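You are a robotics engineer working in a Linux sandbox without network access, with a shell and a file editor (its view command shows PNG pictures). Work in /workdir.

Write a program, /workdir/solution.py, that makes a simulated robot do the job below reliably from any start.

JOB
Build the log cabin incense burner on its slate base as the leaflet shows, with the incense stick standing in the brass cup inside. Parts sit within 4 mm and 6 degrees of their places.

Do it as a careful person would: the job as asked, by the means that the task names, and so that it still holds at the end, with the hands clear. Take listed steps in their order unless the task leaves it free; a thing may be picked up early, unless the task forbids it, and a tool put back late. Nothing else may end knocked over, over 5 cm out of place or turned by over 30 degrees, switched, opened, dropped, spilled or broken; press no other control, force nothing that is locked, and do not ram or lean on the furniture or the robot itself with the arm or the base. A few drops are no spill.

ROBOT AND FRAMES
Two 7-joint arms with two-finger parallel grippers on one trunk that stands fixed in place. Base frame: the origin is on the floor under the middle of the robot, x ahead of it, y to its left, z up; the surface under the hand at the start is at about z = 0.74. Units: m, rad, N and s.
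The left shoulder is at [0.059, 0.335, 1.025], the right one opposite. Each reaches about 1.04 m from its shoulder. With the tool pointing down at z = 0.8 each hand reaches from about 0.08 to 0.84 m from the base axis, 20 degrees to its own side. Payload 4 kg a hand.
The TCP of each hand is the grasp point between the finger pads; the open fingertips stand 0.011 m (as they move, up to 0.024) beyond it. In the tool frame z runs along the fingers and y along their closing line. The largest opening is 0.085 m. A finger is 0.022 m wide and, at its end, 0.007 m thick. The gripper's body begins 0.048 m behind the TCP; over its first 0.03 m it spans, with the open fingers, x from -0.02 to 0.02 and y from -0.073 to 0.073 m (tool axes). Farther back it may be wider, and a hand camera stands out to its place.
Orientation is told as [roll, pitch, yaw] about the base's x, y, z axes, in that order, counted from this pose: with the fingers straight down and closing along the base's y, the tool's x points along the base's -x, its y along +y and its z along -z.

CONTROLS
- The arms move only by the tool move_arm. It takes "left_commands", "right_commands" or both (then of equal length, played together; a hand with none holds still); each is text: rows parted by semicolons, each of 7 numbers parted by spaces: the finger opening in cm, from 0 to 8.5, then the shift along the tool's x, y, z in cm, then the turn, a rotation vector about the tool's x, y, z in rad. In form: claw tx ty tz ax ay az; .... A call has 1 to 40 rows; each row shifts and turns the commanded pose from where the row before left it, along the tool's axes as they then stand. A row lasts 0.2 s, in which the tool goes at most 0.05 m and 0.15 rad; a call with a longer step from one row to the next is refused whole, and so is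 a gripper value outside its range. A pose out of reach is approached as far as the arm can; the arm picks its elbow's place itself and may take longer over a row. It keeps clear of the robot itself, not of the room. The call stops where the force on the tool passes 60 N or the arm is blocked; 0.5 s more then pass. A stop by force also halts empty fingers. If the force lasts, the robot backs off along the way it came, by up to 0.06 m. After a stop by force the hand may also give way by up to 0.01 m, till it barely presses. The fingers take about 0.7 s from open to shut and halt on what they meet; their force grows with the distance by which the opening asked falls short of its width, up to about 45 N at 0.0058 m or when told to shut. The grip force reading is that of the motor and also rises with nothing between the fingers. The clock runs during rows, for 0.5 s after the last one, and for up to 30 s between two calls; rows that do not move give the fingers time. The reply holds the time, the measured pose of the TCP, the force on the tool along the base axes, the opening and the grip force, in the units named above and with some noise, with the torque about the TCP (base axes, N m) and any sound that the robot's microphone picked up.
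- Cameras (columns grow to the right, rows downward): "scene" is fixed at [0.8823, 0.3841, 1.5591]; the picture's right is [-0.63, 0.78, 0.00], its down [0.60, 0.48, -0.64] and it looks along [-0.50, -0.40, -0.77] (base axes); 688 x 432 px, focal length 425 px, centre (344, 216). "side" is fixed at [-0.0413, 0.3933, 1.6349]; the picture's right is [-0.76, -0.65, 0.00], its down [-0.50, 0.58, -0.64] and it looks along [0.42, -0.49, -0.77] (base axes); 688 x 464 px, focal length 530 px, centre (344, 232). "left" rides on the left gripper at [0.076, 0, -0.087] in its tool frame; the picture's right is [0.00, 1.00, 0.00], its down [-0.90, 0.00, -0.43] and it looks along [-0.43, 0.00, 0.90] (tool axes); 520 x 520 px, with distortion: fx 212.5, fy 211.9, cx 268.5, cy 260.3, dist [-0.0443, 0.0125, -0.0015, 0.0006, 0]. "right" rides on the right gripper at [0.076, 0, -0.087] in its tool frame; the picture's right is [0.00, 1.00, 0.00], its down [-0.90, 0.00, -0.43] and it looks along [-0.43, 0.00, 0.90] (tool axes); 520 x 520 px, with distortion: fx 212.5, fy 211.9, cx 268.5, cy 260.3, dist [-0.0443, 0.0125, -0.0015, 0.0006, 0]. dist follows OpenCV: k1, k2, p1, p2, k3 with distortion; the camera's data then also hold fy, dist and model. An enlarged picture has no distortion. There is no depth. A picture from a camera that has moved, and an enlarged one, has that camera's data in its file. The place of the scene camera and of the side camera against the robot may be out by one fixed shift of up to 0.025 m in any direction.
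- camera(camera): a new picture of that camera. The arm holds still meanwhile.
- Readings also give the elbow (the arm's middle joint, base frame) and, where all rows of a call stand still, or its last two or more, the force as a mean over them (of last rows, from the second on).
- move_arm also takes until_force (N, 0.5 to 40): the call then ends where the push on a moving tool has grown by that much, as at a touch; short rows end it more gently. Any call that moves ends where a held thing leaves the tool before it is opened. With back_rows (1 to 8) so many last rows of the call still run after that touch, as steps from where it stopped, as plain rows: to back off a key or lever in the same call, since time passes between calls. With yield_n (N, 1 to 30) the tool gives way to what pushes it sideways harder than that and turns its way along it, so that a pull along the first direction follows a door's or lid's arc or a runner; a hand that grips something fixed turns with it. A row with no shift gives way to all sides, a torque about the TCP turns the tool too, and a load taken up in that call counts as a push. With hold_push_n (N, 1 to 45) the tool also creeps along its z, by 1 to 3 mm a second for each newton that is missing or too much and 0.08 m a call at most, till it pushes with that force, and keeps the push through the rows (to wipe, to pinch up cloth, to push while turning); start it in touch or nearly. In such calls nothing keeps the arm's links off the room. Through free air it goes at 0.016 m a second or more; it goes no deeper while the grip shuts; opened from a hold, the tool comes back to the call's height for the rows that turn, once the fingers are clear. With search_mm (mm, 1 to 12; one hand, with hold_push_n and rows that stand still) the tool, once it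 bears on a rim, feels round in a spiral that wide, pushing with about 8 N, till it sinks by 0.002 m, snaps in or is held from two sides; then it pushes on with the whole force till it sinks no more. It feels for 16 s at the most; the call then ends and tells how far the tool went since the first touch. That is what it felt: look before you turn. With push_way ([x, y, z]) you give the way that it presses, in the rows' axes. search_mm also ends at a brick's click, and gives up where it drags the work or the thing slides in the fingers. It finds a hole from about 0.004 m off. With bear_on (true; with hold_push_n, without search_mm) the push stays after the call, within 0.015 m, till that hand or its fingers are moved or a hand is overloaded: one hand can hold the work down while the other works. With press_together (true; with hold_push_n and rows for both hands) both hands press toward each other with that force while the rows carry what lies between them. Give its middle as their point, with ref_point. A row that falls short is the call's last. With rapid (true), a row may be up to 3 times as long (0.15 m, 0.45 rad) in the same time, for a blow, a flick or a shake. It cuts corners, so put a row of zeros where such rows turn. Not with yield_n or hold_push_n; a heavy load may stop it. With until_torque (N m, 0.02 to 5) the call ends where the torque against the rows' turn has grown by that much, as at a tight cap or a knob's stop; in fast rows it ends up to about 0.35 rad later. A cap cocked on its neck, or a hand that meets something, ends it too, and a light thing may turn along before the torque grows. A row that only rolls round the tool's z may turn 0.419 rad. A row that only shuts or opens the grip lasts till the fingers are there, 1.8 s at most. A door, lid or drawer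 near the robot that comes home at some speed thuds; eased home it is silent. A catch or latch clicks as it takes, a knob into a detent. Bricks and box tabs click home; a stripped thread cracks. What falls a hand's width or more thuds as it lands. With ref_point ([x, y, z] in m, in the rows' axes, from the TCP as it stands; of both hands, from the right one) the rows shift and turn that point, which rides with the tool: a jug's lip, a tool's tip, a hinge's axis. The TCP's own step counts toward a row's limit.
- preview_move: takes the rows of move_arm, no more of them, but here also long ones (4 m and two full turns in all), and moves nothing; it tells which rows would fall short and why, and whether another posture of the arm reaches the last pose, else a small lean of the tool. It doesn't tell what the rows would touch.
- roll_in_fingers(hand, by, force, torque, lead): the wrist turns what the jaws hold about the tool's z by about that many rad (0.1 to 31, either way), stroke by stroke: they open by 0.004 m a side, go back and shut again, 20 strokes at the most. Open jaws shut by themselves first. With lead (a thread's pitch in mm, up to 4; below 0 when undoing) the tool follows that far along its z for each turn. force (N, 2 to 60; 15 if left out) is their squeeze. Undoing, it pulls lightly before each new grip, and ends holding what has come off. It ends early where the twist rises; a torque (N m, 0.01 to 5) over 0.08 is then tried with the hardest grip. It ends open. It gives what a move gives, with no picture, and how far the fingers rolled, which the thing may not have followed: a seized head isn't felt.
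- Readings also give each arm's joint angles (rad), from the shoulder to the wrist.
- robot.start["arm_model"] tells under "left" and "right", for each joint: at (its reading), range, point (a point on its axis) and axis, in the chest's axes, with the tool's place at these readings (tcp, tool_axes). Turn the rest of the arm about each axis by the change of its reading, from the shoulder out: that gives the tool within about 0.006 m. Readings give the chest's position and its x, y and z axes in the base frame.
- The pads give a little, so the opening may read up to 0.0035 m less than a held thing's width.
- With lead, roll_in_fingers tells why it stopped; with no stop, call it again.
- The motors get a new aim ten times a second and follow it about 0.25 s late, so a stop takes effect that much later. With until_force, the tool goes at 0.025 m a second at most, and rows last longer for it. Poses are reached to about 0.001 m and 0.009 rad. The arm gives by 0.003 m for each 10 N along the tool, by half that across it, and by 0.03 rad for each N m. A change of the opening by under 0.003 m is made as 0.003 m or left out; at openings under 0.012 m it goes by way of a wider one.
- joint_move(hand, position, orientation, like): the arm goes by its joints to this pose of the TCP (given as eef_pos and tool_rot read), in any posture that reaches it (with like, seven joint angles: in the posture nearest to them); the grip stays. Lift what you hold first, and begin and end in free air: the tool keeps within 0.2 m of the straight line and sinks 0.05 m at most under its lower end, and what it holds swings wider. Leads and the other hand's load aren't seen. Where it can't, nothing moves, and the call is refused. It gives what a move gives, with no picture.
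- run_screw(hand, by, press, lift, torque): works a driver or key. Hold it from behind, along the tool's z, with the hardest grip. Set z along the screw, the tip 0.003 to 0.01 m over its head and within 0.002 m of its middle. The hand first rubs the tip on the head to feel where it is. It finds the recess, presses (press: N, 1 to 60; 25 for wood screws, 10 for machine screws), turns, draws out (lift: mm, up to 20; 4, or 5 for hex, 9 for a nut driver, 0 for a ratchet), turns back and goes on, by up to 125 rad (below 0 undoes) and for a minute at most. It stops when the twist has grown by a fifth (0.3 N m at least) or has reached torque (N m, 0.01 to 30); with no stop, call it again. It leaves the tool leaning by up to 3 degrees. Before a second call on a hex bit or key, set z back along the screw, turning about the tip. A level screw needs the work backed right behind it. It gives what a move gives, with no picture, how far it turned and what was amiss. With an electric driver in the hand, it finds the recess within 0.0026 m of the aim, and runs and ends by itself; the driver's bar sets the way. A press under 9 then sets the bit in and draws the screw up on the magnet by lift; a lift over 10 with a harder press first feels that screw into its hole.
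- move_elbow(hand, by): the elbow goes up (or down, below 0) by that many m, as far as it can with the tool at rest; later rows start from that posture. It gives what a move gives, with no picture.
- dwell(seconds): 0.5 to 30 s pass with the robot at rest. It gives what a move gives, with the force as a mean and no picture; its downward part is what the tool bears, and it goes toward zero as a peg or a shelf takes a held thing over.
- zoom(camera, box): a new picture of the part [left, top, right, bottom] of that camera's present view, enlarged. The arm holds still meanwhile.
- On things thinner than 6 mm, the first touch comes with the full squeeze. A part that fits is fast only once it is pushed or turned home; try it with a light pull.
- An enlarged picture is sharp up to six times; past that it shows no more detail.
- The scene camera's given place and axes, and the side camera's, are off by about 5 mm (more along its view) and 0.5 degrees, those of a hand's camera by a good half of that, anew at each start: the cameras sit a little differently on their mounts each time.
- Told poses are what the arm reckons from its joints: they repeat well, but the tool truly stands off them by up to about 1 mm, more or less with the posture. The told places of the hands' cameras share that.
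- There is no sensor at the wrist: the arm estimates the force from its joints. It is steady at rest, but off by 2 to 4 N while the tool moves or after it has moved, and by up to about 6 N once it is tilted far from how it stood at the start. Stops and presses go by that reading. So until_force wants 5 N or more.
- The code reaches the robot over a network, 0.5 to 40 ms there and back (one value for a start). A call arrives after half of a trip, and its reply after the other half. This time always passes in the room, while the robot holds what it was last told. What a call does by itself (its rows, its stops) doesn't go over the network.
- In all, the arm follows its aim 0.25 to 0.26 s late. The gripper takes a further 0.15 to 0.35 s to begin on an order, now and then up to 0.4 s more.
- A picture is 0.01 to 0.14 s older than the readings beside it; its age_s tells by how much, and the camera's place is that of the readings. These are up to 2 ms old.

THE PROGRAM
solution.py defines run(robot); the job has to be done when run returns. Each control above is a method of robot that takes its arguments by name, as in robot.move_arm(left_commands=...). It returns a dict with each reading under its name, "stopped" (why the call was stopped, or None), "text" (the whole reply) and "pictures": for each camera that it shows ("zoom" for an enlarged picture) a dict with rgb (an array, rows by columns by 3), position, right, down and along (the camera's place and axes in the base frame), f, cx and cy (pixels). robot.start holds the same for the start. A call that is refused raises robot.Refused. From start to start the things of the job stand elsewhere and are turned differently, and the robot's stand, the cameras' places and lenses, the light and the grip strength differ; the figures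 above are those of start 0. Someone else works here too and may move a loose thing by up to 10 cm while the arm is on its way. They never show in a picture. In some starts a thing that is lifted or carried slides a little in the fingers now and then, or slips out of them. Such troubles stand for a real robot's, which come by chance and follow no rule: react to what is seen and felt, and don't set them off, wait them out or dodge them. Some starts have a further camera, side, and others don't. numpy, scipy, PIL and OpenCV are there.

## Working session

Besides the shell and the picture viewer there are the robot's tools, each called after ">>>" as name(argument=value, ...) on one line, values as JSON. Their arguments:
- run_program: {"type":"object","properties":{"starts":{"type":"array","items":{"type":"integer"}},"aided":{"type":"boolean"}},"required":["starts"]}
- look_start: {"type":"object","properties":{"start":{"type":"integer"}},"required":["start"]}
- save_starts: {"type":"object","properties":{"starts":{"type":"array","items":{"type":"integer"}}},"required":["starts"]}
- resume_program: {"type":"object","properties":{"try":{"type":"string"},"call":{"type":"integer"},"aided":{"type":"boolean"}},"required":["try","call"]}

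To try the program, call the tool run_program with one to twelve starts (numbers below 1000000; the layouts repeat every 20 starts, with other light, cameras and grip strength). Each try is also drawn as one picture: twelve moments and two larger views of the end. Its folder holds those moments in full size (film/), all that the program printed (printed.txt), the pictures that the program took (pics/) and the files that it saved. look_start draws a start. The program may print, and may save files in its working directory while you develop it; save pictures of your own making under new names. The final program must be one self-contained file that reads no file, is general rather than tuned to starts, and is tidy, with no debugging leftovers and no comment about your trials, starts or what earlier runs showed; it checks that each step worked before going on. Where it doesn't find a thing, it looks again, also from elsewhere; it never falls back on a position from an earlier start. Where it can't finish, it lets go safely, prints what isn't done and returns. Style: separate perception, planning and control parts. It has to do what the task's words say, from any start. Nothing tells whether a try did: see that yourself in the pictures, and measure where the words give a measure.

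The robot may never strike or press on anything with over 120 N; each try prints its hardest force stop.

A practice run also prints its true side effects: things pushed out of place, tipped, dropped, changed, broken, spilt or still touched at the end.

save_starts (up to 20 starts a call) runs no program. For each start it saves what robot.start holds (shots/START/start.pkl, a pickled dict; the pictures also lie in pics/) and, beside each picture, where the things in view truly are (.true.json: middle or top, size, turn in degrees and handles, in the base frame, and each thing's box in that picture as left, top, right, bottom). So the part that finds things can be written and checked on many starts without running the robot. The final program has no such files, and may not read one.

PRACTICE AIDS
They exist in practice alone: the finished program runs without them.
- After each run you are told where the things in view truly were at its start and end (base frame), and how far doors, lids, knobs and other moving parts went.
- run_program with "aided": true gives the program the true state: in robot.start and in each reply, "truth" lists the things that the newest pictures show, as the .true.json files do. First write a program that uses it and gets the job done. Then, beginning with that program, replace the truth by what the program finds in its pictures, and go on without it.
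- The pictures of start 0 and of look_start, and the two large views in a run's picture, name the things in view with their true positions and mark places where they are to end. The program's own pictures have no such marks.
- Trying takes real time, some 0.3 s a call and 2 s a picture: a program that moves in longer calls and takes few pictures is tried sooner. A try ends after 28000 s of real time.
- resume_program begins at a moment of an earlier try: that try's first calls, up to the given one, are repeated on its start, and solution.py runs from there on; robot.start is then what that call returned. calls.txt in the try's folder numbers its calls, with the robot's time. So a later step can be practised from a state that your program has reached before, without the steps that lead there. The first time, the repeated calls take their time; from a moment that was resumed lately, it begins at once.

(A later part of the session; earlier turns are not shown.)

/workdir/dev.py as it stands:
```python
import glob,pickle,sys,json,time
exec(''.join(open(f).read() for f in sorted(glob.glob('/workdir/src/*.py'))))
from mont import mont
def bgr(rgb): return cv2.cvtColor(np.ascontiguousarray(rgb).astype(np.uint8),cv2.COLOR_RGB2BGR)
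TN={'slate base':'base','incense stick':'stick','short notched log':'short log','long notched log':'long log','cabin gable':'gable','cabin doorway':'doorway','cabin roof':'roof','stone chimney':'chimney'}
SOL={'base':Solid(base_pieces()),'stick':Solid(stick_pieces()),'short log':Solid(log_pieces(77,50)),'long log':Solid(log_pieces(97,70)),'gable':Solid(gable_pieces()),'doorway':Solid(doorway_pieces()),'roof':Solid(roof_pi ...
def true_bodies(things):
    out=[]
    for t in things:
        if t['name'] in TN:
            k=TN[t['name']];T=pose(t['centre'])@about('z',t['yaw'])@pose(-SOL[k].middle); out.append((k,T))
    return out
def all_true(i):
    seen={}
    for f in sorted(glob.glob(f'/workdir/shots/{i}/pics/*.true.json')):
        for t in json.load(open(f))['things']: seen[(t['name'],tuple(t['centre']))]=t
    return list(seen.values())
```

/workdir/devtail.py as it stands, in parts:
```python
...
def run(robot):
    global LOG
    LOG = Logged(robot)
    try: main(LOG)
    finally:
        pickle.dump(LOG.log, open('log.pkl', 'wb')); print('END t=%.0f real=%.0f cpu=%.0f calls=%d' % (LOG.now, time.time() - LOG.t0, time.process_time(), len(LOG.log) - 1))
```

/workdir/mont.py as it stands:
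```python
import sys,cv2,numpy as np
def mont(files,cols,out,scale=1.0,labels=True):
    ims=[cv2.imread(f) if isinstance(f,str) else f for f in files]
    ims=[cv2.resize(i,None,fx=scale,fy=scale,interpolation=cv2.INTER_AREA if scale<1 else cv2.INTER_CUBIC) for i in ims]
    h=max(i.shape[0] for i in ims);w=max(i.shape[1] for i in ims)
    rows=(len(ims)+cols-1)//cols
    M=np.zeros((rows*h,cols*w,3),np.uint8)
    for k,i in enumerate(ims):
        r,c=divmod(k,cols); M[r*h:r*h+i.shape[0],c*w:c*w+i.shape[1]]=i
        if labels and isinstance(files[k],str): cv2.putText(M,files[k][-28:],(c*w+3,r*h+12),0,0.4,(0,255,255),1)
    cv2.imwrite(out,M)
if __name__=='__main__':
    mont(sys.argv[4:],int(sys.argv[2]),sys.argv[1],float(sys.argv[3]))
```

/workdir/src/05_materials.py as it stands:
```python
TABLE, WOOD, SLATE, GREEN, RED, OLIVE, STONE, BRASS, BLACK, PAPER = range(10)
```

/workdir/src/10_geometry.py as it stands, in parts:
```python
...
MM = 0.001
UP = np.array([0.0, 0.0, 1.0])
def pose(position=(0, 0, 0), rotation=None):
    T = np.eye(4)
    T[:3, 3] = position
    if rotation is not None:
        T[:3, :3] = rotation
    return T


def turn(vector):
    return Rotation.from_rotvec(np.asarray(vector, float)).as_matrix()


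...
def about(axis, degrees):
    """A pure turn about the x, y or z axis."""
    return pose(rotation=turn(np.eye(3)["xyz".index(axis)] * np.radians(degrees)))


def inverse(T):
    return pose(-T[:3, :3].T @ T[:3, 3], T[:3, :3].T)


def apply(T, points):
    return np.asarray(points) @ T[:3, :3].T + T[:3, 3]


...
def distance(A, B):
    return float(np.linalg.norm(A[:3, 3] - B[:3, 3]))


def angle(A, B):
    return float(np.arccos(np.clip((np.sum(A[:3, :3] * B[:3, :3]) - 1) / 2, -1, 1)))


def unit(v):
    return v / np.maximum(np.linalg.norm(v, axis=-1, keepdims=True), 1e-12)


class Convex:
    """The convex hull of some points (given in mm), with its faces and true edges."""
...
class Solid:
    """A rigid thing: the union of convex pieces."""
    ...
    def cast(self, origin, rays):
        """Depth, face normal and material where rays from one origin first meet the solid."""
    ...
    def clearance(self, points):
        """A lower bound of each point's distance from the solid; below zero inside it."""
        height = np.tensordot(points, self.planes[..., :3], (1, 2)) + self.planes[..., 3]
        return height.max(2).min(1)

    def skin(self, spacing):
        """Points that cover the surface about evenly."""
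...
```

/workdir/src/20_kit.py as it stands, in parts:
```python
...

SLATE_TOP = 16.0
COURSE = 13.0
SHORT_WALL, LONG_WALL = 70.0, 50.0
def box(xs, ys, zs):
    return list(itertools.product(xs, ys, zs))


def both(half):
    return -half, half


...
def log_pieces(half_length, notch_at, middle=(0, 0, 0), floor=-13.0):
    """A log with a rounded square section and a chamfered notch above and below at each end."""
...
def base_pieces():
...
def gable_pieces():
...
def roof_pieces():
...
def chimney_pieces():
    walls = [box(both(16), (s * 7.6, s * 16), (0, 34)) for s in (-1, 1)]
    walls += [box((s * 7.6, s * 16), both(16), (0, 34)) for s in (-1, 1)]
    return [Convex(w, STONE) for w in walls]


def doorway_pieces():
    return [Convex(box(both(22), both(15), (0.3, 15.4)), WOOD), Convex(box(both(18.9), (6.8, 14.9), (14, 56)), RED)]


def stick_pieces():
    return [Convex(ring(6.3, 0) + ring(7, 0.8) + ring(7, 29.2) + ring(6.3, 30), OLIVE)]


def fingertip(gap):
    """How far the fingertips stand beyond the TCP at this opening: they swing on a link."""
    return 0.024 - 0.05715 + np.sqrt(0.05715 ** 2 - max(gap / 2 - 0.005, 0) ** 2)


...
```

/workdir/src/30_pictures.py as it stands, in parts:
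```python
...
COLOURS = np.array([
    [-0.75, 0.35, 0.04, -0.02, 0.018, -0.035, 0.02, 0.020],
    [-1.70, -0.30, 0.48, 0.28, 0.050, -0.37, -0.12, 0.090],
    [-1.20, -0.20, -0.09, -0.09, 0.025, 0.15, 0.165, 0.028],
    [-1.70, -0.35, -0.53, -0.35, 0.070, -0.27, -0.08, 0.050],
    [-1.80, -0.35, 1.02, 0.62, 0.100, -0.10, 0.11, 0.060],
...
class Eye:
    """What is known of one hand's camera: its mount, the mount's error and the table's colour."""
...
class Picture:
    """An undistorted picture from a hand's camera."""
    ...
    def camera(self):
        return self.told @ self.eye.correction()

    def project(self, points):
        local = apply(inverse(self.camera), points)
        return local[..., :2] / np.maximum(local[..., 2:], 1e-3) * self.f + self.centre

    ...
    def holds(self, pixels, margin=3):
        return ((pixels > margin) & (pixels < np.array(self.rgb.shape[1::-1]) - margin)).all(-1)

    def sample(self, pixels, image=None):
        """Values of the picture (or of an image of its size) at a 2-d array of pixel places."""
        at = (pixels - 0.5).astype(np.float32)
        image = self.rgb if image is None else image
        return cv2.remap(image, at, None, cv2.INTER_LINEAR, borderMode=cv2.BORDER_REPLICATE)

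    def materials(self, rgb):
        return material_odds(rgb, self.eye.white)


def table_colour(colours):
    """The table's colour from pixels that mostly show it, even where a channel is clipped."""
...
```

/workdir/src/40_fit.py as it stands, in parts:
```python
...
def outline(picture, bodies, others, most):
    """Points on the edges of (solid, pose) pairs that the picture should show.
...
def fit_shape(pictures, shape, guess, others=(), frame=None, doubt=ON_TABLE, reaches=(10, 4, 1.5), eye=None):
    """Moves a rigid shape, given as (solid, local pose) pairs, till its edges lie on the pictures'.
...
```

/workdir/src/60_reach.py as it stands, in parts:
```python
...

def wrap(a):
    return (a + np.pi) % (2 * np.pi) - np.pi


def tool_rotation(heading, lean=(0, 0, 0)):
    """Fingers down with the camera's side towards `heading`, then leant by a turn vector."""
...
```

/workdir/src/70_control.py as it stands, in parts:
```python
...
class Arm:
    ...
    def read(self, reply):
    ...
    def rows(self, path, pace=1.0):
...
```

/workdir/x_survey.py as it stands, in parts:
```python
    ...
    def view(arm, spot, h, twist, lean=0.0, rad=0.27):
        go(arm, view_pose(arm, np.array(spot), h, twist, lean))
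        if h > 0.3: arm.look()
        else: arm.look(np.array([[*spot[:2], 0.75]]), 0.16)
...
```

>>> run_program(starts=[0,1,2,3], aided=true)

```text
start 0: the program ran to its end; ended at 48 s after 30 calls; force stops 0; side effects: none; picture: runs/007_start0/film.png
truly, at the start (base frame, m): slate base middle [0.531, -0.054, 0.754], turned -95.0 degrees; incense stick middle [0.321, -0.001, 0.755], turned 43.0 degrees; short notched log middle [0.254, -0.284, 0.753], turned -74.0 degrees; long notched log middle [0.272, 0.312, 0.753], turned -79.0 degrees; short notched log middle [0.376, -0.32, 0.753], turned 35.0 degrees; long notched log middle [0.35, 0.298, 0.753], turned -84.0 degrees; short notched log middle [0.468, -0.514, 0.753], turned 17.0 degrees; long notched log middle [0.414, 0.238, 0.753], turned -91.0 degrees; short notched log middle [0.319, -0.121, 0.753], turned -2.0 degrees; long notched log middle [0.463, 0.228, 0.753], turned -93.0 degrees; cabin gable middle [0.535, 0.234, 0.772], turned -85.0 degrees; cabin gable middle [0.614, 0.242, 0.772], turned -103.0 degrees; cabin doorway middle [0.359, 0.109, 0.768], turned 119.0 degrees; cabin roof middle [0.572, -0.286, 0.786], turned -178.0 degrees; stone chimney middle [0.249, 0.051, 0.757], turned 133.0 degrees; log cabin leaflet middle [0.799, -0.04, 0.873], turned -90.0 degrees
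truly, at the end (base frame, m): slate base middle [0.531, -0.054, 0.754], turned -95.0 degrees; incense stick middle [0.321, -0.001, 0.755], turned 43.0 degrees; short notched log middle [0.254, -0.284, 0.753], turned -74.0 degrees; long notched log middle [0.272, 0.312, 0.753], turned -79.0 degrees; short notched log middle [0.376, -0.32, 0.753], turned 35.0 degrees; long notched log middle [0.35, 0.298, 0.753], turned -84.0 degrees; short notched log middle [0.468, -0.514, 0.753], turned 17.0 degrees; long notched log middle [0.414, 0.238, 0.753], turned -91.0 degrees; short notched log middle [0.319, -0.121, 0.753], turned -2.0 degrees; long notched log middle [0.463, 0.228, 0.753], turned -93.0 degrees; cabin gable middle [0.535, 0.234, 0.772], turned -85.0 degrees; cabin gable middle [0.614, 0.242, 0.772], turned -103.0 degrees; cabin doorway middle [0.359, 0.109, 0.768], turned 119.0 degrees; cabin roof middle [0.572, -0.286, 0.786], turned -178.0 degrees; stone chimney middle [0.249, 0.051, 0.757], turned 133.0 degrees
left True 2.6 [0.56 1.48 2.34] [-0.59, 0.274, -0.274, 1.4, 0.075, 1.48, 2.285] None err 0.8
left True 7.4 [0.54 1.35 0.03] [-0.557, 0.302, 0.255, 1.489, -0.079, 1.363, 0.119] None err 0.6
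right True 10.0 [ 0.57  1.48 -2.35] [-0.939, 0.353, -0.799, 1.386, 0.248, 1.503, 2.126] None err 0.4
right True 12.4 [ 0.54  1.4  -1.98] [-0.223, 0.374, -1.002, 1.492, 0.316, 1.452, 1.677] None err 0.6
right True 14.5 [ 0.61  1.17 -2.12] [0.058, 0.908, -0.782, 1.18, 0.616, 1.286, 1.728] None err 1.0
right True 18.3 [ 0.3   0.01 -0.02] [0.513, 0.321, -0.007, 2.382, 0.276, -0.017, -0.262] None err 1.2
right True 21.5 [0.58 1.06 1.74] [0.845, 0.74, 0.319, 1.367, -0.243, 1.075, -1.546] None err 1.5
right True 23.9 [0.69 1.73 0.56] [0.443, 0.658, 0.14, 0.775, -0.091, 1.712, -0.508] None err 3.0
right True 26.2 [ 0.63  1.53 -0.  ] [-0.061, 0.489, 0.176, 1.131, -0.086, 1.529, 0.079] None err 0.6
right True 28.4 [ 0.55  1.35 -0.02] [-0.45, 0.304, 0.393, 1.497, -0.112, 1.361, 0.147] None err 0.8
left True 33.7 [0.54 1.4  1.98] [0.079, 0.267, -0.52, 1.501, 0.133, 1.412, 1.861] None err 0.7
left True 36.1 [0.67 1.35 2.11] [0.412, 0.974, -0.459, 0.867, 0.387, 1.363, 1.922] None err 0.9
left True 40.1 [0.35 0.1  0.01] [0.677, 0.41, 0.007, 2.189, -0.101, 0.094, 0.117] None err 0.7
left True 43.2 [ 0.64  1.21 -1.72] [1.049, 0.909, 0.56, 1.084, -0.456, 1.267, -1.445] None err 0.6
left True 45.6 [ 0.69  1.72 -0.56] [0.564, 0.665, 0.447, 0.791, -0.278, 1.723, -0.407] None err 1.7
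left True 48.0 [0.62 1.52 0.  ] [0.112, 0.51, 0.49, 1.134, -0.229, 1.55, 0.188] None err 1.3
END t=48 real=80 cpu=1 calls=30

start 1: the program ran to its end; ended at 47 s after 30 calls; force stops 0; side effects: none; picture: runs/007_start1/film.png
truly, at the start (base frame, m): slate base middle [0.594, 0.006, 0.754], turned -170.0 degrees; incense stick middle [0.675, -0.229, 0.755], turned -107.0 degrees; short notched log middle [0.511, -0.192, 0.753], turned -5.0 degrees; long notched log middle [0.426, 0.318, 0.753], turned -101.0 degrees; short notched log middle [0.39, -0.229, 0.753], turned 94.0 degrees; long notched log middle [0.492, 0.28, 0.753], turned -90.0 degrees; short notched log middle [0.53, -0.297, 0.753], turned 44.0 degrees; long notched log middle [0.55, 0.388, 0.753], turned -82.0 degrees; short notched log middle [0.497, -0.505, 0.753], turned 170.0 degrees; long notched log middle [0.63, 0.272, 0.753], turned -91.0 degrees; cabin gable middle [0.698, 0.235, 0.772], turned -97.0 degrees; cabin gable middle [0.82, 0.309, 0.772], turned -35.0 degrees; cabin doorway middle [0.56, 0.173, 0.768], turned -67.0 degrees; cabin roof middle [0.732, -0.381, 0.786], turned -107.0 degrees; stone chimney middle [0.418, -0.013, 0.757], turned -110.0 degrees
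truly, at the end (base frame, m): slate base middle [0.594, 0.006, 0.754], turned -170.0 degrees; incense stick middle [0.675, -0.229, 0.755], turned -107.0 degrees; short notched log middle [0.511, -0.192, 0.753], turned -5.0 degrees; long notched log middle [0.426, 0.318, 0.753], turned -101.0 degrees; short notched log middle [0.39, -0.229, 0.753], turned 94.0 degrees; long notched log middle [0.492, 0.28, 0.753], turned -90.0 degrees; short notched log middle [0.53, -0.297, 0.753], turned 44.0 degrees; long notched log middle [0.55, 0.388, 0.753], turned -82.0 degrees; short notched log middle [0.497, -0.505, 0.753], turned 170.0 degrees; long notched log middle [0.63, 0.272, 0.753], turned -91.0 degrees; cabin gable middle [0.698, 0.235, 0.772], turned -97.0 degrees; cabin gable middle [0.82, 0.309, 0.772], turned -35.0 degrees; cabin doorway middle [0.56, 0.173, 0.768], turned -67.0 degrees; cabin roof middle [0.732, -0.381, 0.786], turned -107.0 degrees; stone chimney middle [0.418, -0.013, 0.757], turned -110.0 degrees
left True 2.6 [0.57 1.48 2.35] [-0.923, 0.347, -0.761, 1.384, 0.232, 1.504, 2.147] None err 1.2
left True 7.4 [0.55 1.35 0.02] [-0.862, 0.305, -0.176, 1.482, 0.058, 1.356, -0.016] None err 1.6
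right True 10.1 [ 0.56  1.47 -2.35] [-0.302, 0.264, 0.127, 1.4, -0.035, 1.485, 2.398] None err 0.7
right True 12.4 [ 0.54  1.4  -1.99] [0.318, 0.236, -0.199, 1.511, 0.052, 1.4, 1.943] None err 2.0
right True 14.5 [ 0.69  1.42 -2.1 ] [0.398, 1.021, -0.185, 0.703, 0.159, 1.428, 2.053] None err 0.9
right True 18.3 [ 0.37  0.13 -0.  ] [0.632, 0.442, 0.106, 2.126, -0.447, 0.136, 0.457] None err 0.6
right True 21.4 [0.66 1.27 1.72] [0.976, 1.009, 0.782, 0.965, -0.651, 1.381, -1.377] None err 0.2
right True 23.5 [0.68 1.71 0.56] [0.66, 0.695, 0.696, 0.792, -0.429, 1.756, -0.332] None err 0.7
right True 25.8 [ 0.62  1.52 -0.  ] [0.241, 0.545, 0.749, 1.15, -0.36, 1.578, 0.281] None err 0.8
right True 27.9 [ 0.54  1.35 -0.03] [-0.099, 0.391, 0.942, 1.503, -0.318, 1.412, 0.365] None err 1.1
left True 33.3 [0.54 1.4  1.99] [-0.211, 0.363, -0.969, 1.496, 0.302, 1.443, 1.691] None err 1.8
left True 35.5 [0.69 1.41 2.11] [0.223, 1.073, -0.724, 0.749, 0.623, 1.473, 1.85] None err 1.4
left True 39.3 [ 0.37  0.12 -0.01] [0.471, 0.438, -0.093, 2.14, 0.326, 0.117, -0.311] None err 0.5
left True 42.4 [ 0.66  1.27 -1.72] [0.766, 0.923, 0.246, 0.972, -0.204, 1.272, -1.599] None err 0.7
left True 44.7 [ 0.69  1.73 -0.57] [0.428, 0.653, 0.073, 0.778, -0.045, 1.709, -0.538] None err 1.8
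left True 46.8 [ 0.63  1.53 -0.  ] [-0.091, 0.492, 0.117, 1.122, -0.054, 1.536, 0.049] None err 1.4
END t=47 real=81 cpu=1 calls=30

start 2: the program ran to its end; ended at 54 s after 30 calls; force stops 0; side effects: none; picture: runs/007_start2/film.png
truly, at the start (base frame, m): slate base middle [0.502, 0.068, 0.754], turned 114.0 degrees; incense stick middle [0.566, -0.104, 0.755], turned 27.0 degrees; short notched log middle [0.35, -0.152, 0.753], turned 9.0 degrees; long notched log middle [0.275, 0.296, 0.753], turned -100.0 degrees; short notched log middle [0.313, -0.227, 0.753], turned -1.0 degrees; long notched log middle [0.338, 0.351, 0.753], turned -94.0 degrees; short notched log middle [0.34, -0.27, 0.753], turned 0.0 degrees; long notched log middle [0.399, 0.356, 0.753], turned -93.0 degrees; short notched log middle [0.303, -0.438, 0.753], turned 78.0 degrees; long notched log middle [0.46, 0.357, 0.753], turned -84.0 degrees; cabin gable middle [0.521, 0.347, 0.772], turned -89.0 degrees; cabin gable middle [0.581, 0.431, 0.772], turned -93.0 degrees; cabin doorway middle [0.271, 0.116, 0.768], turned -101.0 degrees; cabin roof middle [0.556, -0.284, 0.786], turned -103.0 degrees; stone chimney middle [0.315, -0.046, 0.757], turned -165.0 degrees
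truly, at the end (base frame, m): slate base middle [0.502, 0.068, 0.754], turned 114.0 degrees; incense stick middle [0.566, -0.104, 0.755], turned 27.0 degrees; short notched log middle [0.35, -0.152, 0.753], turned 9.0 degrees; long notched log middle [0.275, 0.296, 0.753], turned -100.0 degrees; short notched log middle [0.313, -0.227, 0.753], turned -1.0 degrees; long notched log middle [0.338, 0.351, 0.753], turned -94.0 degrees; short notched log middle [0.34, -0.27, 0.753], turned 0.0 degrees; long notched log middle [0.399, 0.356, 0.753], turned -93.0 degrees; short notched log middle [0.303, -0.438, 0.753], turned 78.0 degrees; long notched log middle [0.46, 0.357, 0.753], turned -84.0 degrees; cabin gable middle [0.521, 0.347, 0.772], turned -89.0 degrees; cabin gable middle [0.581, 0.431, 0.772], turned -93.0 degrees; cabin doorway middle [0.271, 0.116, 0.768], turned -101.0 degrees; cabin roof middle [0.556, -0.284, 0.786], turned -103.0 degrees; stone chimney middle [0.315, -0.046, 0.757], turned -165.0 degrees; log cabin leaflet middle [0.8, 0.125, 0.873], turned -91.0 degrees
left True 8.2 [0.56 1.47 2.35] [-0.431, 0.258, -0.044, 1.41, 0.007, 1.473, 2.351] None err 1.2
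left True 13.0 [0.54 1.35 0.03] [-0.377, 0.314, 0.504, 1.499, -0.154, 1.367, 0.199] None err 0.2
right True 16.1 [ 0.56  1.47 -2.35] [-0.07, 0.269, 0.438, 1.41, -0.11, 1.491, 2.466] None err 1.2
right True 18.6 [ 0.54  1.4  -1.99] [0.483, 0.222, 0.019, 1.518, -0.003, 1.401, 2.009] None err 1.0
right True 21.0 [ 0.66  1.3  -2.11] [0.611, 0.895, -0.024, 0.949, 0.016, 1.297, 2.112] None err 1.3
right True 24.8 [ 0.34  0.07 -0.  ] [0.805, 0.389, 0.108, 2.239, -0.689, 0.082, 0.703] None err 0.8
right True 28.0 [0.62 1.17 1.73] [1.271, 0.979, 0.949, 1.159, -0.761, 1.349, -1.258] None err 1.0
right True 30.5 [0.68 1.71 0.56] [0.709, 0.724, 0.871, 0.794, -0.552, 1.792, -0.272] None err 1.1
right True 32.8 [ 0.62  1.52 -0.  ] [0.318, 0.579, 0.916, 1.15, -0.445, 1.609, 0.347] None err 0.9
right True 35.0 [ 0.54  1.35 -0.03] [0.0, 0.435, 1.124, 1.52, -0.398, 1.431, 0.438] None err 1.3
left True 40.4 [0.54 1.4  1.98] [0.236, 0.25, -0.297, 1.497, 0.072, 1.414, 1.927] None err 2.5
left True 42.3 [0.58 1.09 2.13] [0.274, 0.716, -0.241, 1.344, 0.175, 1.098, 2.012] None err 1.7
left True 46.1 [ 0.29 -0.01 -3.01] [0.483, 0.305, -0.052, 2.403, -0.49, -0.023, 0.503] None err 0.9
left True 49.3 [ 0.55  0.99 -1.75] [1.185, 0.808, 0.911, 1.511, -0.67, 1.159, -1.203] None err 0.8
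left True 51.5 [ 0.68  1.72 -0.57] [0.663, 0.703, 0.73, 0.784, -0.459, 1.77, -0.318] None err 1.5
left True 53.9 [ 0.62  1.52 -0.  ] [0.265, 0.546, 0.787, 1.155, -0.377, 1.576, 0.295] None err 1.3
END t=54 real=82 cpu=1 calls=30

start 3: the program ran to its end; ended at 49 s after 30 calls; force stops 0; side effects: none; picture: runs/007_start3/film.png
truly, at the start (base frame, m): slate base middle [0.549, -0.085, 0.754], turned -98.0 degrees; incense stick middle [0.361, -0.149, 0.755], turned -35.0 degrees; short notched log middle [0.407, -0.507, 0.753], turned 99.0 degrees; long notched log middle [0.354, 0.155, 0.753], turned -87.0 degrees; short notched log middle [0.418, -0.286, 0.753], turned -7.0 degrees; long notched log middle [0.428, 0.172, 0.753], turned -92.0 degrees; short notched log middle [0.436, -0.37, 0.753], turned -11.0 degrees; long notched log middle [0.52, 0.227, 0.753], turned -88.0 degrees; short notched log middle [0.528, -0.541, 0.753], turned 150.0 degrees; long notched log middle [0.566, 0.23, 0.753], turned -90.0 degrees; cabin gable middle [0.806, 0.252, 0.772], turned 93.0 degrees; cabin gable middle [0.678, 0.229, 0.772], turned 160.0 degrees; cabin doorway middle [0.709, 0.054, 0.768], turned -54.0 degrees; cabin roof middle [0.64, -0.34, 0.786], turned -90.0 degrees; stone chimney middle [0.481, 0.079, 0.757], turned 170.0 degrees; log cabin leaflet middle [0.868, -0.078, 0.873], turned -86.0 degrees
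truly, at the end (base frame, m): slate base middle [0.549, -0.085, 0.754], turned -98.0 degrees; incense stick middle [0.361, -0.149, 0.755], turned -35.0 degrees; short notched log middle [0.407, -0.507, 0.753], turned 99.0 degrees; long notched log middle [0.354, 0.155, 0.753], turned -87.0 degrees; short notched log middle [0.418, -0.286, 0.753], turned -7.0 degrees; long notched log middle [0.428, 0.172, 0.753], turned -92.0 degrees; short notched log middle [0.436, -0.37, 0.753], turned -11.0 degrees; long notched log middle [0.52, 0.227, 0.753], turned -88.0 degrees; short notched log middle [0.528, -0.541, 0.753], turned 150.0 degrees; long notched log middle [0.566, 0.23, 0.753], turned -90.0 degrees; cabin gable middle [0.806, 0.252, 0.772], turned 93.0 degrees; cabin gable middle [0.678, 0.229, 0.772], turned 160.0 degrees; cabin doorway middle [0.709, 0.054, 0.768], turned -54.0 degrees; cabin roof middle [0.64, -0.34, 0.786], turned -90.0 degrees; stone chimney middle [0.481, 0.079, 0.757], turned 170.0 degrees
left True 2.8 [0.57 1.48 2.35] [-0.476, 0.267, -0.108, 1.398, 0.026, 1.48, 2.337] None err 1.0
left True 7.5 [0.54 1.35 0.03] [-0.452, 0.307, 0.4, 1.492, -0.122, 1.367, 0.166] None err 1.4
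right True 10.2 [ 0.57  1.48 -2.35] [-0.794, 0.307, -0.567, 1.389, 0.168, 1.491, 2.206] None err 0.7
right True 12.5 [ 0.54  1.41 -1.99] [-0.145, 0.328, -0.845, 1.491, 0.241, 1.435, 1.749] None err 1.3
right True 14.6 [ 0.61  1.18 -2.12] [0.038, 0.871, -0.656, 1.182, 0.517, 1.248, 1.799] None err 0.9
right True 18.3 [0.3  0.   0.16] [0.445, 0.318, -0.014, 2.379, 0.077, -0.009, -0.063] None err 0.5
right True 21.5 [0.58 1.06 1.74] [0.86, 0.766, 0.476, 1.363, -0.363, 1.107, -1.459] None err 0.9
right True 23.6 [0.69 1.73 0.56] [0.503, 0.658, 0.278, 0.777, -0.173, 1.721, -0.466] None err 1.4
right True 25.8 [0.62 1.53 0.  ] [0.012, 0.489, 0.307, 1.143, -0.145, 1.529, 0.126] None err 0.7
right True 27.9 [ 0.54  1.35 -0.02] [-0.34, 0.311, 0.55, 1.506, -0.162, 1.365, 0.199] None err 1.8
left True 33.2 [0.54 1.4  1.99] [0.171, 0.257, -0.389, 1.506, 0.101, 1.405, 1.897] None err 2.5
left True 36.3 [0.7  1.49 2.1 ] [0.504, 1.075, -0.358, 0.607, 0.314, 1.489, 2.0] None err 2.3
left True 40.8 [0.38 0.15 0.  ] [0.73, 0.461, 0.047, 2.089, -0.216, 0.145, 0.223] None err 1.3
left True 43.9 [ 0.67  1.31 -1.72] [1.058, 1.005, 0.642, 0.902, -0.539, 1.37, -1.45] None err 0.9
left True 46.3 [ 0.68  1.72 -0.56] [0.604, 0.672, 0.539, 0.798, -0.332, 1.731, -0.379] None err 1.4
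left True 48.5 [0.62 1.52 0.  ] [0.162, 0.518, 0.59, 1.148, -0.278, 1.56, 0.225] None err 1.3
END t=48 real=77 cpu=1 calls=30
```

```bash
cd /workdir && ls -la --time-style=full-iso runs/007_start*/log.pkl && cat >> dev.py <<'E'
def load_log(run):
    L=pickle.load(open(glob.glob(f'/workdir/runs/{run}*/log.pkl')[0] if not run.endswith('pkl') else run,'rb'))
    for _,_,r in L:
        for p in r['pictures'].values(): p['rgb']=cv2.imdecode(p['rgb'],1)
    return L
E
python3 - <<'E'
from dev import *
L=load_log('007_start3')
ims=[bgr(r['pictures']['zoom']['rgb']) for n,k,r in L if n=='zoom']
mont(ims[:7]+ims[-5:],4,'m1.png',0.75)
r=[r for n,k,r in L if n=='zoom'][0]; print(r.keys(), {k:v for k,v in r['pictures']['zoom'].items() if k!='rgb'}); print(str(r['truth'])[:300])
E
```

```text
-rw-r--r-- 1 agent agent 7417225 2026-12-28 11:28:17.695401834 +0000 runs/007_start0/log.pkl
-rw-r--r-- 1 agent agent 7465124 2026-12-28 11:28:20.779617647 +0000 runs/007_start1/log.pkl
-rw-r--r-- 1 agent agent 7165470 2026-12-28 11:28:20.827401966 +0000 runs/007_start2/log.pkl
-rw-r--r-- 1 agent agent 7435731 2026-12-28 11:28:15.339401735 +0000 runs/007_start3/log.pkl
dict_keys(['stopped', 'text', '0.96 times; it has an f, cx and cy of its own', 'truth', 'pictures']) {'position': array([0.4191, 0.4219, 1.1799]), 'right': array([-9.231e-01,  3.847e-01,  7.000e-04]), 'down': array([0.3481, 0.8343, 0.4276]), 'along': array([ 0.164,  0.395, -0.904]), 'f': 203.6, 'cx': 269.1, 'cy': 258.6, 'age_s': 0.05}
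[{'name': 'slate base', 'centre': [0.549, -0.085, 0.754], 'size': [0.23, 0.197, 0.029], 'yaw': -98.0, 'tilt': 0, 'foot_top_z': [0.74, 0.769]}, {'name': 'incense stick', 'centre': [0.361, -0.149, 0.755], 'size': [0.014, 0.014, 0.03], 'yaw': -35.0, 'tilt': 0, 'foot_top_z': [0.74, 0.77]}, {'name': 'sho
```

View /workdir/m1.png

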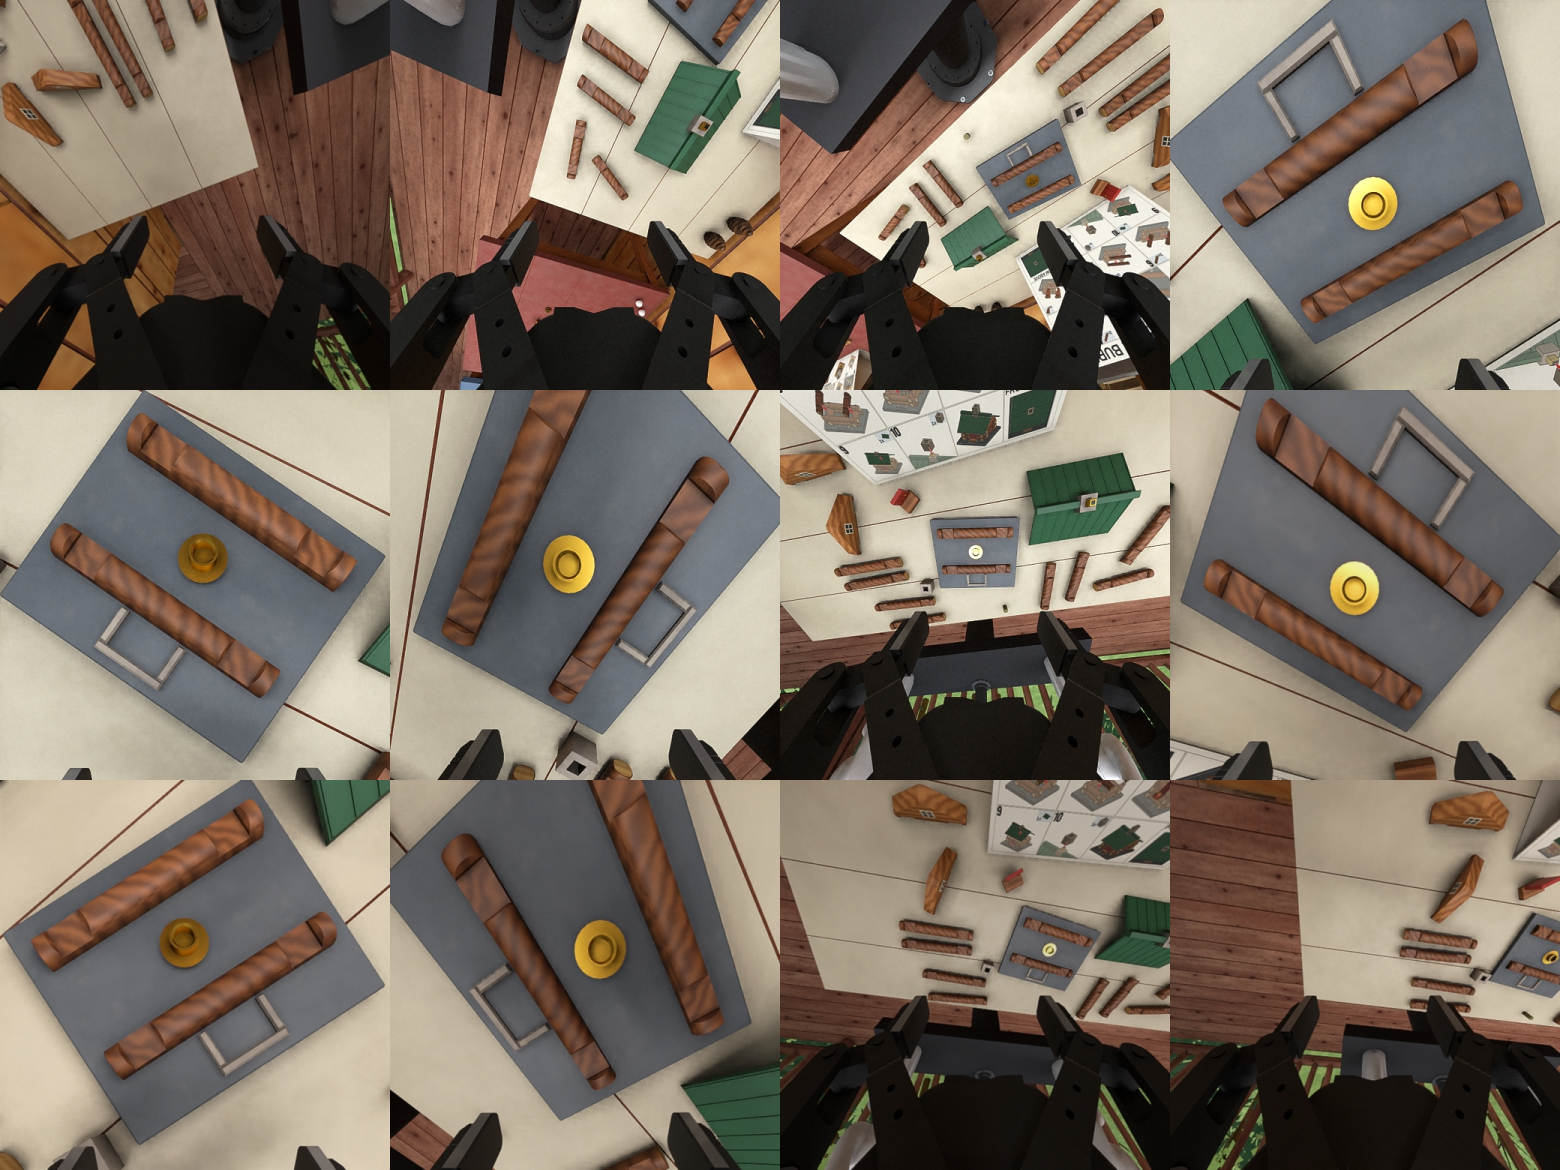

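```bash
cd /workdir && python3 - <<'E'
s=open('src/20_kit.py').read()
s=s.replace('''def fingertip(gap):''','''def leaflet_pieces():
    return [Convex(box(both(210), both(96), (0,)) + box(both(210), both(1), (265,)), PAPER)]


class Kind:
    """A kind of thing: its shape, how many there are, and the turns that leave it looking the same."""

    def __init__(self, name, pieces, count=1, folds=1, flips=False):
        self.name, self.count, self.folds = name, count, folds
        self.solid = Solid(pieces)
        self.shape = [(self.solid, np.eye(4))]
        self.skin = self.solid.skin(0.015 if self.solid.radius > 0.2 else 0.006)
        self.hull = self.solid.points[ConvexHull(self.solid.points).vertices]
        self.upright = pose(-self.solid.low * UP)
        self.symmetries = [about("z", 360 * k / folds) for k in range(folds)]
        if flips:
            over = pose(self.solid.middle) @ about("x", 180) @ pose(-self.solid.middle)
            self.symmetries += [S @ over for S in self.symmetries]


BASE = Kind("slate base", base_pieces())
STICK = Kind("incense stick", stick_pieces(), folds=12, flips=True)
SHORT_LOG = Kind("short log", log_pieces(77, LONG_WALL), count=4, folds=2, flips=True)
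LONG_LOG = Kind("long log", log_pieces(97, SHORT_WALL), count=4, folds=2, flips=True)
DOORWAY = Kind("doorway", doorway_pieces())
GABLE = Kind("gable", gable_pieces(), count=2, folds=2)
ROOF = Kind("roof", roof_pieces(), folds=2)
CHIMNEY = Kind("chimney", chimney_pieces(), folds=4, flips=True)
LEAFLET = Kind("leaflet", leaflet_pieces(), folds=2)
PARTS = (ROOF, GABLE, LONG_LOG, SHORT_LOG, DOORWAY, CHIMNEY, STICK)


def fingertip(gap):''')
s=s.replace("SLATE_TOP = 16.0\n","TABLE_TOP = 0.74\nSLATE_TOP = 16.0\n")
open('src/20_kit.py','w').write(s)
E
cat > src/50_search.py <<'E'


# ---------------------------------------------------------------------------
# Perception: searching the table
# ---------------------------------------------------------------------------

CELL = 0.004
LAYERS = np.array([4, 11, 19, 27, 38, 50, 68]) * MM
WORK_AREA = np.array([[0.14, -0.74], [1.06, 0.74]])
Find = collections.namedtuple("Find", "kind pose score")


class Volume:
    """What the pictures agree on in layers over the table: where it is bare, and which material stands there."""

    def __init__(self, pictures, area):
        self.corner = area[0]
        xs, ys = (np.arange(low, high, CELL) for low, high in area.T)
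        flat = np.stack(np.meshgrid(xs, ys, indexing="ij"), -1)
        self.bare = np.zeros((len(LAYERS), len(xs), len(ys)), np.float32)
        stuff = np.zeros((len(COLOURS), *self.bare.shape), np.float32)
        views = np.zeros_like(self.bare)
        for picture in pictures:
            odds = picture.materials(cv2.GaussianBlur(picture.rgb, (0, 0), 0.7))
            clear = picture.clear_of_hand()
            for k, height in enumerate(LAYERS):
                pixels = picture.project(np.dstack([flat, np.full(flat.shape[:2], TABLE_TOP + height)]))
                seen = picture.holds(pixels) * picture.sample(pixels, clear)
                shows = np.array([picture.sample(pixels, image) for image in odds]) * seen
                self.bare[k] = np.maximum(self.bare[k], shows[TABLE])
                stuff[:, k] += shows
                views[k] += seen
        self.stuff = stuff / np.maximum(views, 0.5) * (1 - 0.8 * self.bare)

    def matches(self, kind, rest, most):
        """The best poses of a thing that rests on the table like this."""
        inside, outside = probes(kind, rest)
        pad = int(np.abs(outside[:, :2]).max() * 1.42 / CELL) + 2
        size = self.bare.shape[1:]
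        padded = {}

        def mean_over(points, heading, source):
            total = np.zeros(size, np.float32)
            cells = np.round(points[:, :2] @ turn(heading * UP)[:2, :2].T / CELL).astype(int) + pad
            for (i, j), key in zip(cells, map(tuple, points[:, 2:].astype(int))):
                if key not in padded:
                    padded[key] = np.pad(source[key], pad)
                total += padded[key][i:i + size[0], j:j + size[1]]
            return total / len(points)

        span = 2 * np.pi / (kind.folds if rest[2, 2] > 0.99 else 1)
        peaks = []
        for heading in np.linspace(0, span, int(span * kind.solid.radius / 0.008) + 1, endpoint=False):
            score = mean_over(inside, heading, self.stuff) * (0.25 + mean_over(outside, heading, self.bare))
            i, j = np.nonzero((score > 0.1) & (score == cv2.dilate(score, np.ones((5, 5), np.uint8))))
            peaks += [(score[a, b], *(self.corner + CELL * np.array([a, b])), heading) for a, b in zip(i, j)]
        chosen = []
        for score, x, y, heading in sorted(peaks, reverse=True):
            if len(chosen) < most and not any(
                    np.hypot(x - u, y - v) < 0.015 + 0.2 * kind.solid.radius
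                    and abs(wrap((heading - h) * 2 * np.pi / span)) * span / (2 * np.pi) < 0.5 for u, v, h in chosen):
                chosen.append((x, y, heading))
        return [pose((x, y, TABLE_TOP), turn(heading * UP)) @ rest for x, y, heading in chosen]


def probes(kind, rest):
    """Points within a resting thing (x, y, material, layer) and just beside it (x, y, layer)."""
    reach = np.linalg.norm(apply(rest, kind.hull)[:, :2], axis=1).max() + 0.012
    line = np.arange(-int(reach / CELL), int(reach / CELL) + 1) * CELL
    grid = np.array(list(itertools.product(line, line, range(len(LAYERS)))))
    local = apply(inverse(rest), np.c_[grid[:, :2], LAYERS[grid[:, 2].astype(int)]])
    gaps = np.array([(local @ piece.planes[:, :3].T + piece.planes[:, 3]).max(1) for piece in kind.solid.pieces])
    gap = gaps.min(0)
    above = rest[2, :3]
    cover = [kind.solid.cast(p + above, -above[None])[2][0] for p in thinned(local[gap < -1.5 * MM], 70)]
    inside = np.insert(thinned(grid[gap < -1.5 * MM], 70), 2, cover, axis=1)
    return inside, thinned(grid[(gap > 5 * MM) & (gap < 10 * MM)], 70)


def thinned(rows, most):
    return rows[np.random.default_rng(0).permutation(len(rows))[:most]]


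def best_views(pictures, kind, T, most):
    """The pictures that show most of the thing, and largest."""
    points = apply(T, thinned(kind.skin, 60))
    worth = []
    for picture in pictures:
        pixels = picture.project(points)
        share = np.mean(picture.holds(pixels) * picture.sample(pixels[None], picture.clear_of_hand())[0])
        steep = unit(picture.camera[:3, 3] - T[:3, 3])[2]
        worth.append((share > 0.3) * share ** 2 * steep * picture.f / distance(picture.camera, T))
    return [pictures[k] for k in np.argsort(worth)[::-1][:most] if worth[k] > 0]


def overlap(find, kind, T):
    """The share of a thing's surface that lies in or right at another find."""
    points = apply(inverse(find.pose) @ T, thinned(kind.skin, 150))
    return float(np.mean(find.kind.solid.clearance(points) < -1.5 * MM))


def search(pictures, wanted, known=(), area=WORK_AREA, least=0.6):
    """Finds things on the table. `wanted` maps kinds to their numbers; `known` finds are left alone."""
    volume = Volume(pictures, area)
    others = [(find.kind.solid, find.pose) for find in known]
    candidates = []
    for kind, count in wanted.items():
        mine = []
        for guess in volume.matches(kind, kind.upright, 2 * count + 2):
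            views = best_views(pictures, kind, guess, 3)
            if views and not any(overlap(find, kind, guess) > 0.15 for find in known):
                fit = fit_shape(views, kind.shape, guess, others, reaches=(10, 5, 2.5))
                mine.append(Find(kind, fit.pose, fit.score))
        candidates += mine
    found = []
    for find in sorted(candidates, key=lambda find: -find.score):
        room = all(max(overlap(other, find.kind, find.pose), overlap(find, other.kind, other.pose)) < 0.08
                   and distance(other.pose, find.pose) > 0.012 for other in [*known, *found])
        if room and find.score > least and sum(other.kind is find.kind for other in found) < wanted[find.kind]:
            found.append(find)
    return found
E
python3 - <<'E'
s=open('/workdir/src/30_pictures.py').read()
s=s.replace('''    def materials(self, rgb):''','''    @functools.cache
    def clear_of_hand(self):
        """An image that is 1 where the hand's own fingers do not hide the view."""
        mask = np.ones(self.rgb.shape[:2], np.float32)
        for piece in self.hand[0].pieces[2:]:
            corners = self.project(apply(self.tool, piece.points)).clip(-9000, 9000)
            cv2.fillConvexPoly(mask, cv2.convexHull(corners.astype(np.int32)), 0)
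        body = self.project(apply(self.tool, [(0.024, 0, -0.047)]))[0, 1]
        mask[max(int(body), 0):] = 0
        return mask

    def materials(self, rgb):''')
open('/workdir/src/30_pictures.py','w').write(s)
s=open('/workdir/src/60_reach.py').read()
w='''def wrap(a):
    return (a + np.pi) % (2 * np.pi) - np.pi


'''
s=s.replace(w,''); open('/workdir/src/60_reach.py','w').write(s)
s=open('/workdir/src/10_geometry.py').read()
s=s.replace('def unit(v):',w+'def unit(v):'); open('/workdir/src/10_geometry.py','w').write(s)
s=open('/workdir/dev.py').read()
i=s.index("TN={");j=s.index("def all_true")
s=s[:i]+'''TN={'slate base':BASE,'incense stick':STICK,'short notched log':SHORT_LOG,'long notched log':LONG_LOG,'cabin gable':GABLE,'cabin doorway':DOORWAY,'cabin roof':ROOF,'stone chimney':CHIMNEY,'log cabin leaflet':LEAFLET}
def true_finds(things):
    return [Find(TN[t['name']],pose(t['centre'])@about('z',t['yaw'])@pose(-TN[t['name']].solid.middle),1) for t in things if t['name'] in TN]
def pose_err(kind,A,B):
    return min((distance(A@S@pose(kind.solid.middle),B@pose(kind.solid.middle))*1000+(0 if kind is STICK else angle(A@S,B)*57.3),distance(A@S@pose(kind.solid.middle),B@pose(kind.solid.middle))*1000,0 if kind is STICK else angle(A@S,B)*57.3) for S in kind.symmetries)[1:]
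def toolof(r,s): return pose(r[s+'_eef_pos'],Rotation.from_euler('xyz',r[s+'_tool_rot']).as_matrix()@np.diag([-1.,1,-1]))
def log_pictures(L):
    st=L[0][2]; eyes={s:Eye(st['pictures'][s],toolof(st,s)) for s in('left','right')}; out=[]; last=st
    for n,k,r in L:
        if 'time_s' in r: last=r
        if n=='zoom' and k['camera'] in eyes:
            p=Picture(r['pictures']['zoom'],eyes[k['camera']],last[k['camera']+'_finger_gap']); p.side=k['camera']; p.truth=r.get('truth'); p.t=last['time_s']; out.append(p)
    return eyes,out
def draw(p,bodies,col=(0,255,255)):
    im=bgr(p.rgb).copy()
    for b in bodies:
        try: px=outline(p,[b],[o for o in bodies if o is not b],900)[1]
        except Exception as e: continue
        for u,v in px: cv2.circle(im,(int(u),int(v)),0,col,-1)
    return im
'''+s[j:]
open('/workdir/dev.py','w').write(s)
E
cat > t7.py <<'E'
from dev import *
for run in sys.argv[1:]:
    L=load_log(run); eyes,P=log_pictures(L)
    seen={}
    for _,_,r in L:
        for t in r.get('truth') or []: seen[(t['name'],tuple(t['centre']))]=t
    truth=true_finds(seen.values()); t0=time.time()
    for s,e in eyes.items():
        mine=[p for p in P if p.side==s]; p=[q for q in mine if q.f<210][1]
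        g=np.dstack(np.meshgrid(np.arange(.4,.7,.005),np.arange(-.3,.3,.005),[0.74])).reshape(-1,3); px=p.project(g); px=px[p.holds(px)]
        e.white=table_colour(p.sample(px[None])[0])
        b=search([p],{BASE:1},area=np.array([[.3,-.35],[.85,.35]]))
        f=fit_shape(mine,BASE.shape,b[0].pose,eye=e,reaches=(12,6,3,1.5,1.2))
        print(s,'white',np.round(e.white),'base %.2f %.2f'%(b[0].score,f.score),np.round(pose_err(BASE,f.pose,[t for t in truth if t.kind is BASE][0].pose),1),'eye',np.round(e.error*1000,1))
    t1=time.time()
    base=Find(BASE,f.pose,1)
    F=search([p for p in P if p.f<210],{k:k.count for k in (LEAFLET,*PARTS)},[base],least=0.3)
    print(run,'t %.1f %.1f'%(t1-t0,time.time()-t1),len(F),*['%s %.2f %.1f/%.1f;'%(f.kind.name.split()[0],f.score,*min([pose_err(f.kind,f.pose,t.pose) for t in truth if t.kind is f.kind]+[(999,0)])) for f in F])
mont([draw(p,[(f.kind.solid,f.pose) for f in F+[base]]) for p in P if p.f<210][2:6],2,'m1.png')
E
python3 t7.py 007_start0 007_start1 007_start2 007_start3
```

```text
left white [185. 172. 147.] base 0.93 0.95 [0.7 0.5] eye [-2.5 -2.  -2.5 -3.2 -3.3 -3.9]
right white [199. 184. 158.] base 0.92 0.95 [1.  0.4] eye [-0.7 -1.4 -5.7  3.4  3.6 -1.3]
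007_start0 t 2.1 3.8 14 short 0.97 1.4/0.3; short 0.97 0.6/0.2; gable 0.94 1.7/0.5; short 0.94 1.2/0.2; gable 0.92 1.4/0.1; roof 0.91 0.9/0.4; long 0.85 0.7/0.3; long 0.85 0.9/0.7; incense 0.84 0.6/0.0; doorway 0.80 0.6/0.1; long 0.75 0.4/0.1; leaflet 0.73 1.1/0.2; long 0.69 1.7/0.1; chimney 0.50 0.5/0.9;
left white [185. 177. 146.] base 0.92 0.95 [1.2 0.2] eye [ 2.2 -1.1 -0.8 -1.  -3.2 -4.2]
right white [174. 161. 131.] base 0.87 0.94 [1.6 0.3] eye [-0.3  0.   4.4  1.4 -3.8 -2.3]
007_start1 t 2.1 3.8 12 long 0.97 1.2/0.0; long 0.97 1.3/0.1; short 0.95 1.3/0.2; long 0.95 1.6/0.0; short 0.93 1.4/0.3; long 0.92 1.7/0.1; short 0.88 0.4/0.2; incense 0.88 1.0/0.0; doorway 0.79 1.6/0.8; gable 0.55 555.3/11.2; chimney 0.47 0.8/0.1; roof 0.38 27.5/0.5;
left white [210. 200. 166.] base 0.93 0.92 [1.5 0.4] eye [ 1.  -1.4  0.2  0.3 -9.5 -6.4]
right white [219. 209. 176.] base 0.93 0.94 [1.4 0.4] eye [ 1.9 -2.1 -1.4 -1.1 -3.4 -3.4]
007_start2 t 2.1 3.8 13 short 0.97 0.8/0.0; short 0.95 1.3/0.1; long 0.92 1.1/0.1; roof 0.92 1.1/0.3; gable 0.91 1.5/0.1; short 0.90 1.4/0.2; incense 0.86 1.4/0.0; gable 0.86 2.4/0.2; long 0.79 1.3/0.0; long 0.75 1.5/0.4; short 0.74 0.6/0.1; long 0.65 2.0/0.3; leaflet 0.57 57.9/0.2;
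left white [187. 173. 151.] base 0.93 0.95 [2.  0.1] eye [ 0.1  2.5  2.7 -0.4 -4.8  2.2]
right white [215. 207. 185.] base 0.94 0.96 [2.3 0.1] eye [-0.5 -1.5  2.9  0.3 -3.9  3.4]
007_start3 t 2.0 3.6 14 short 0.95 1.3/0.3; short 0.95 1.1/0.3; roof 0.94 1.0/0.1; short 0.94 0.9/0.1; gable 0.92 1.4/0.6; doorway 0.89 1.8/0.2; long 0.88 1.9/0.0; long 0.87 1.0/0.0; incense 0.86 1.6/0.0; short 0.85 1.4/0.3; long 0.77 1.4/0.2; long 0.74 1.1/0.4; chimney 0.62 1.3/0.6; leaflet 0.60 34.6/0.4;
```

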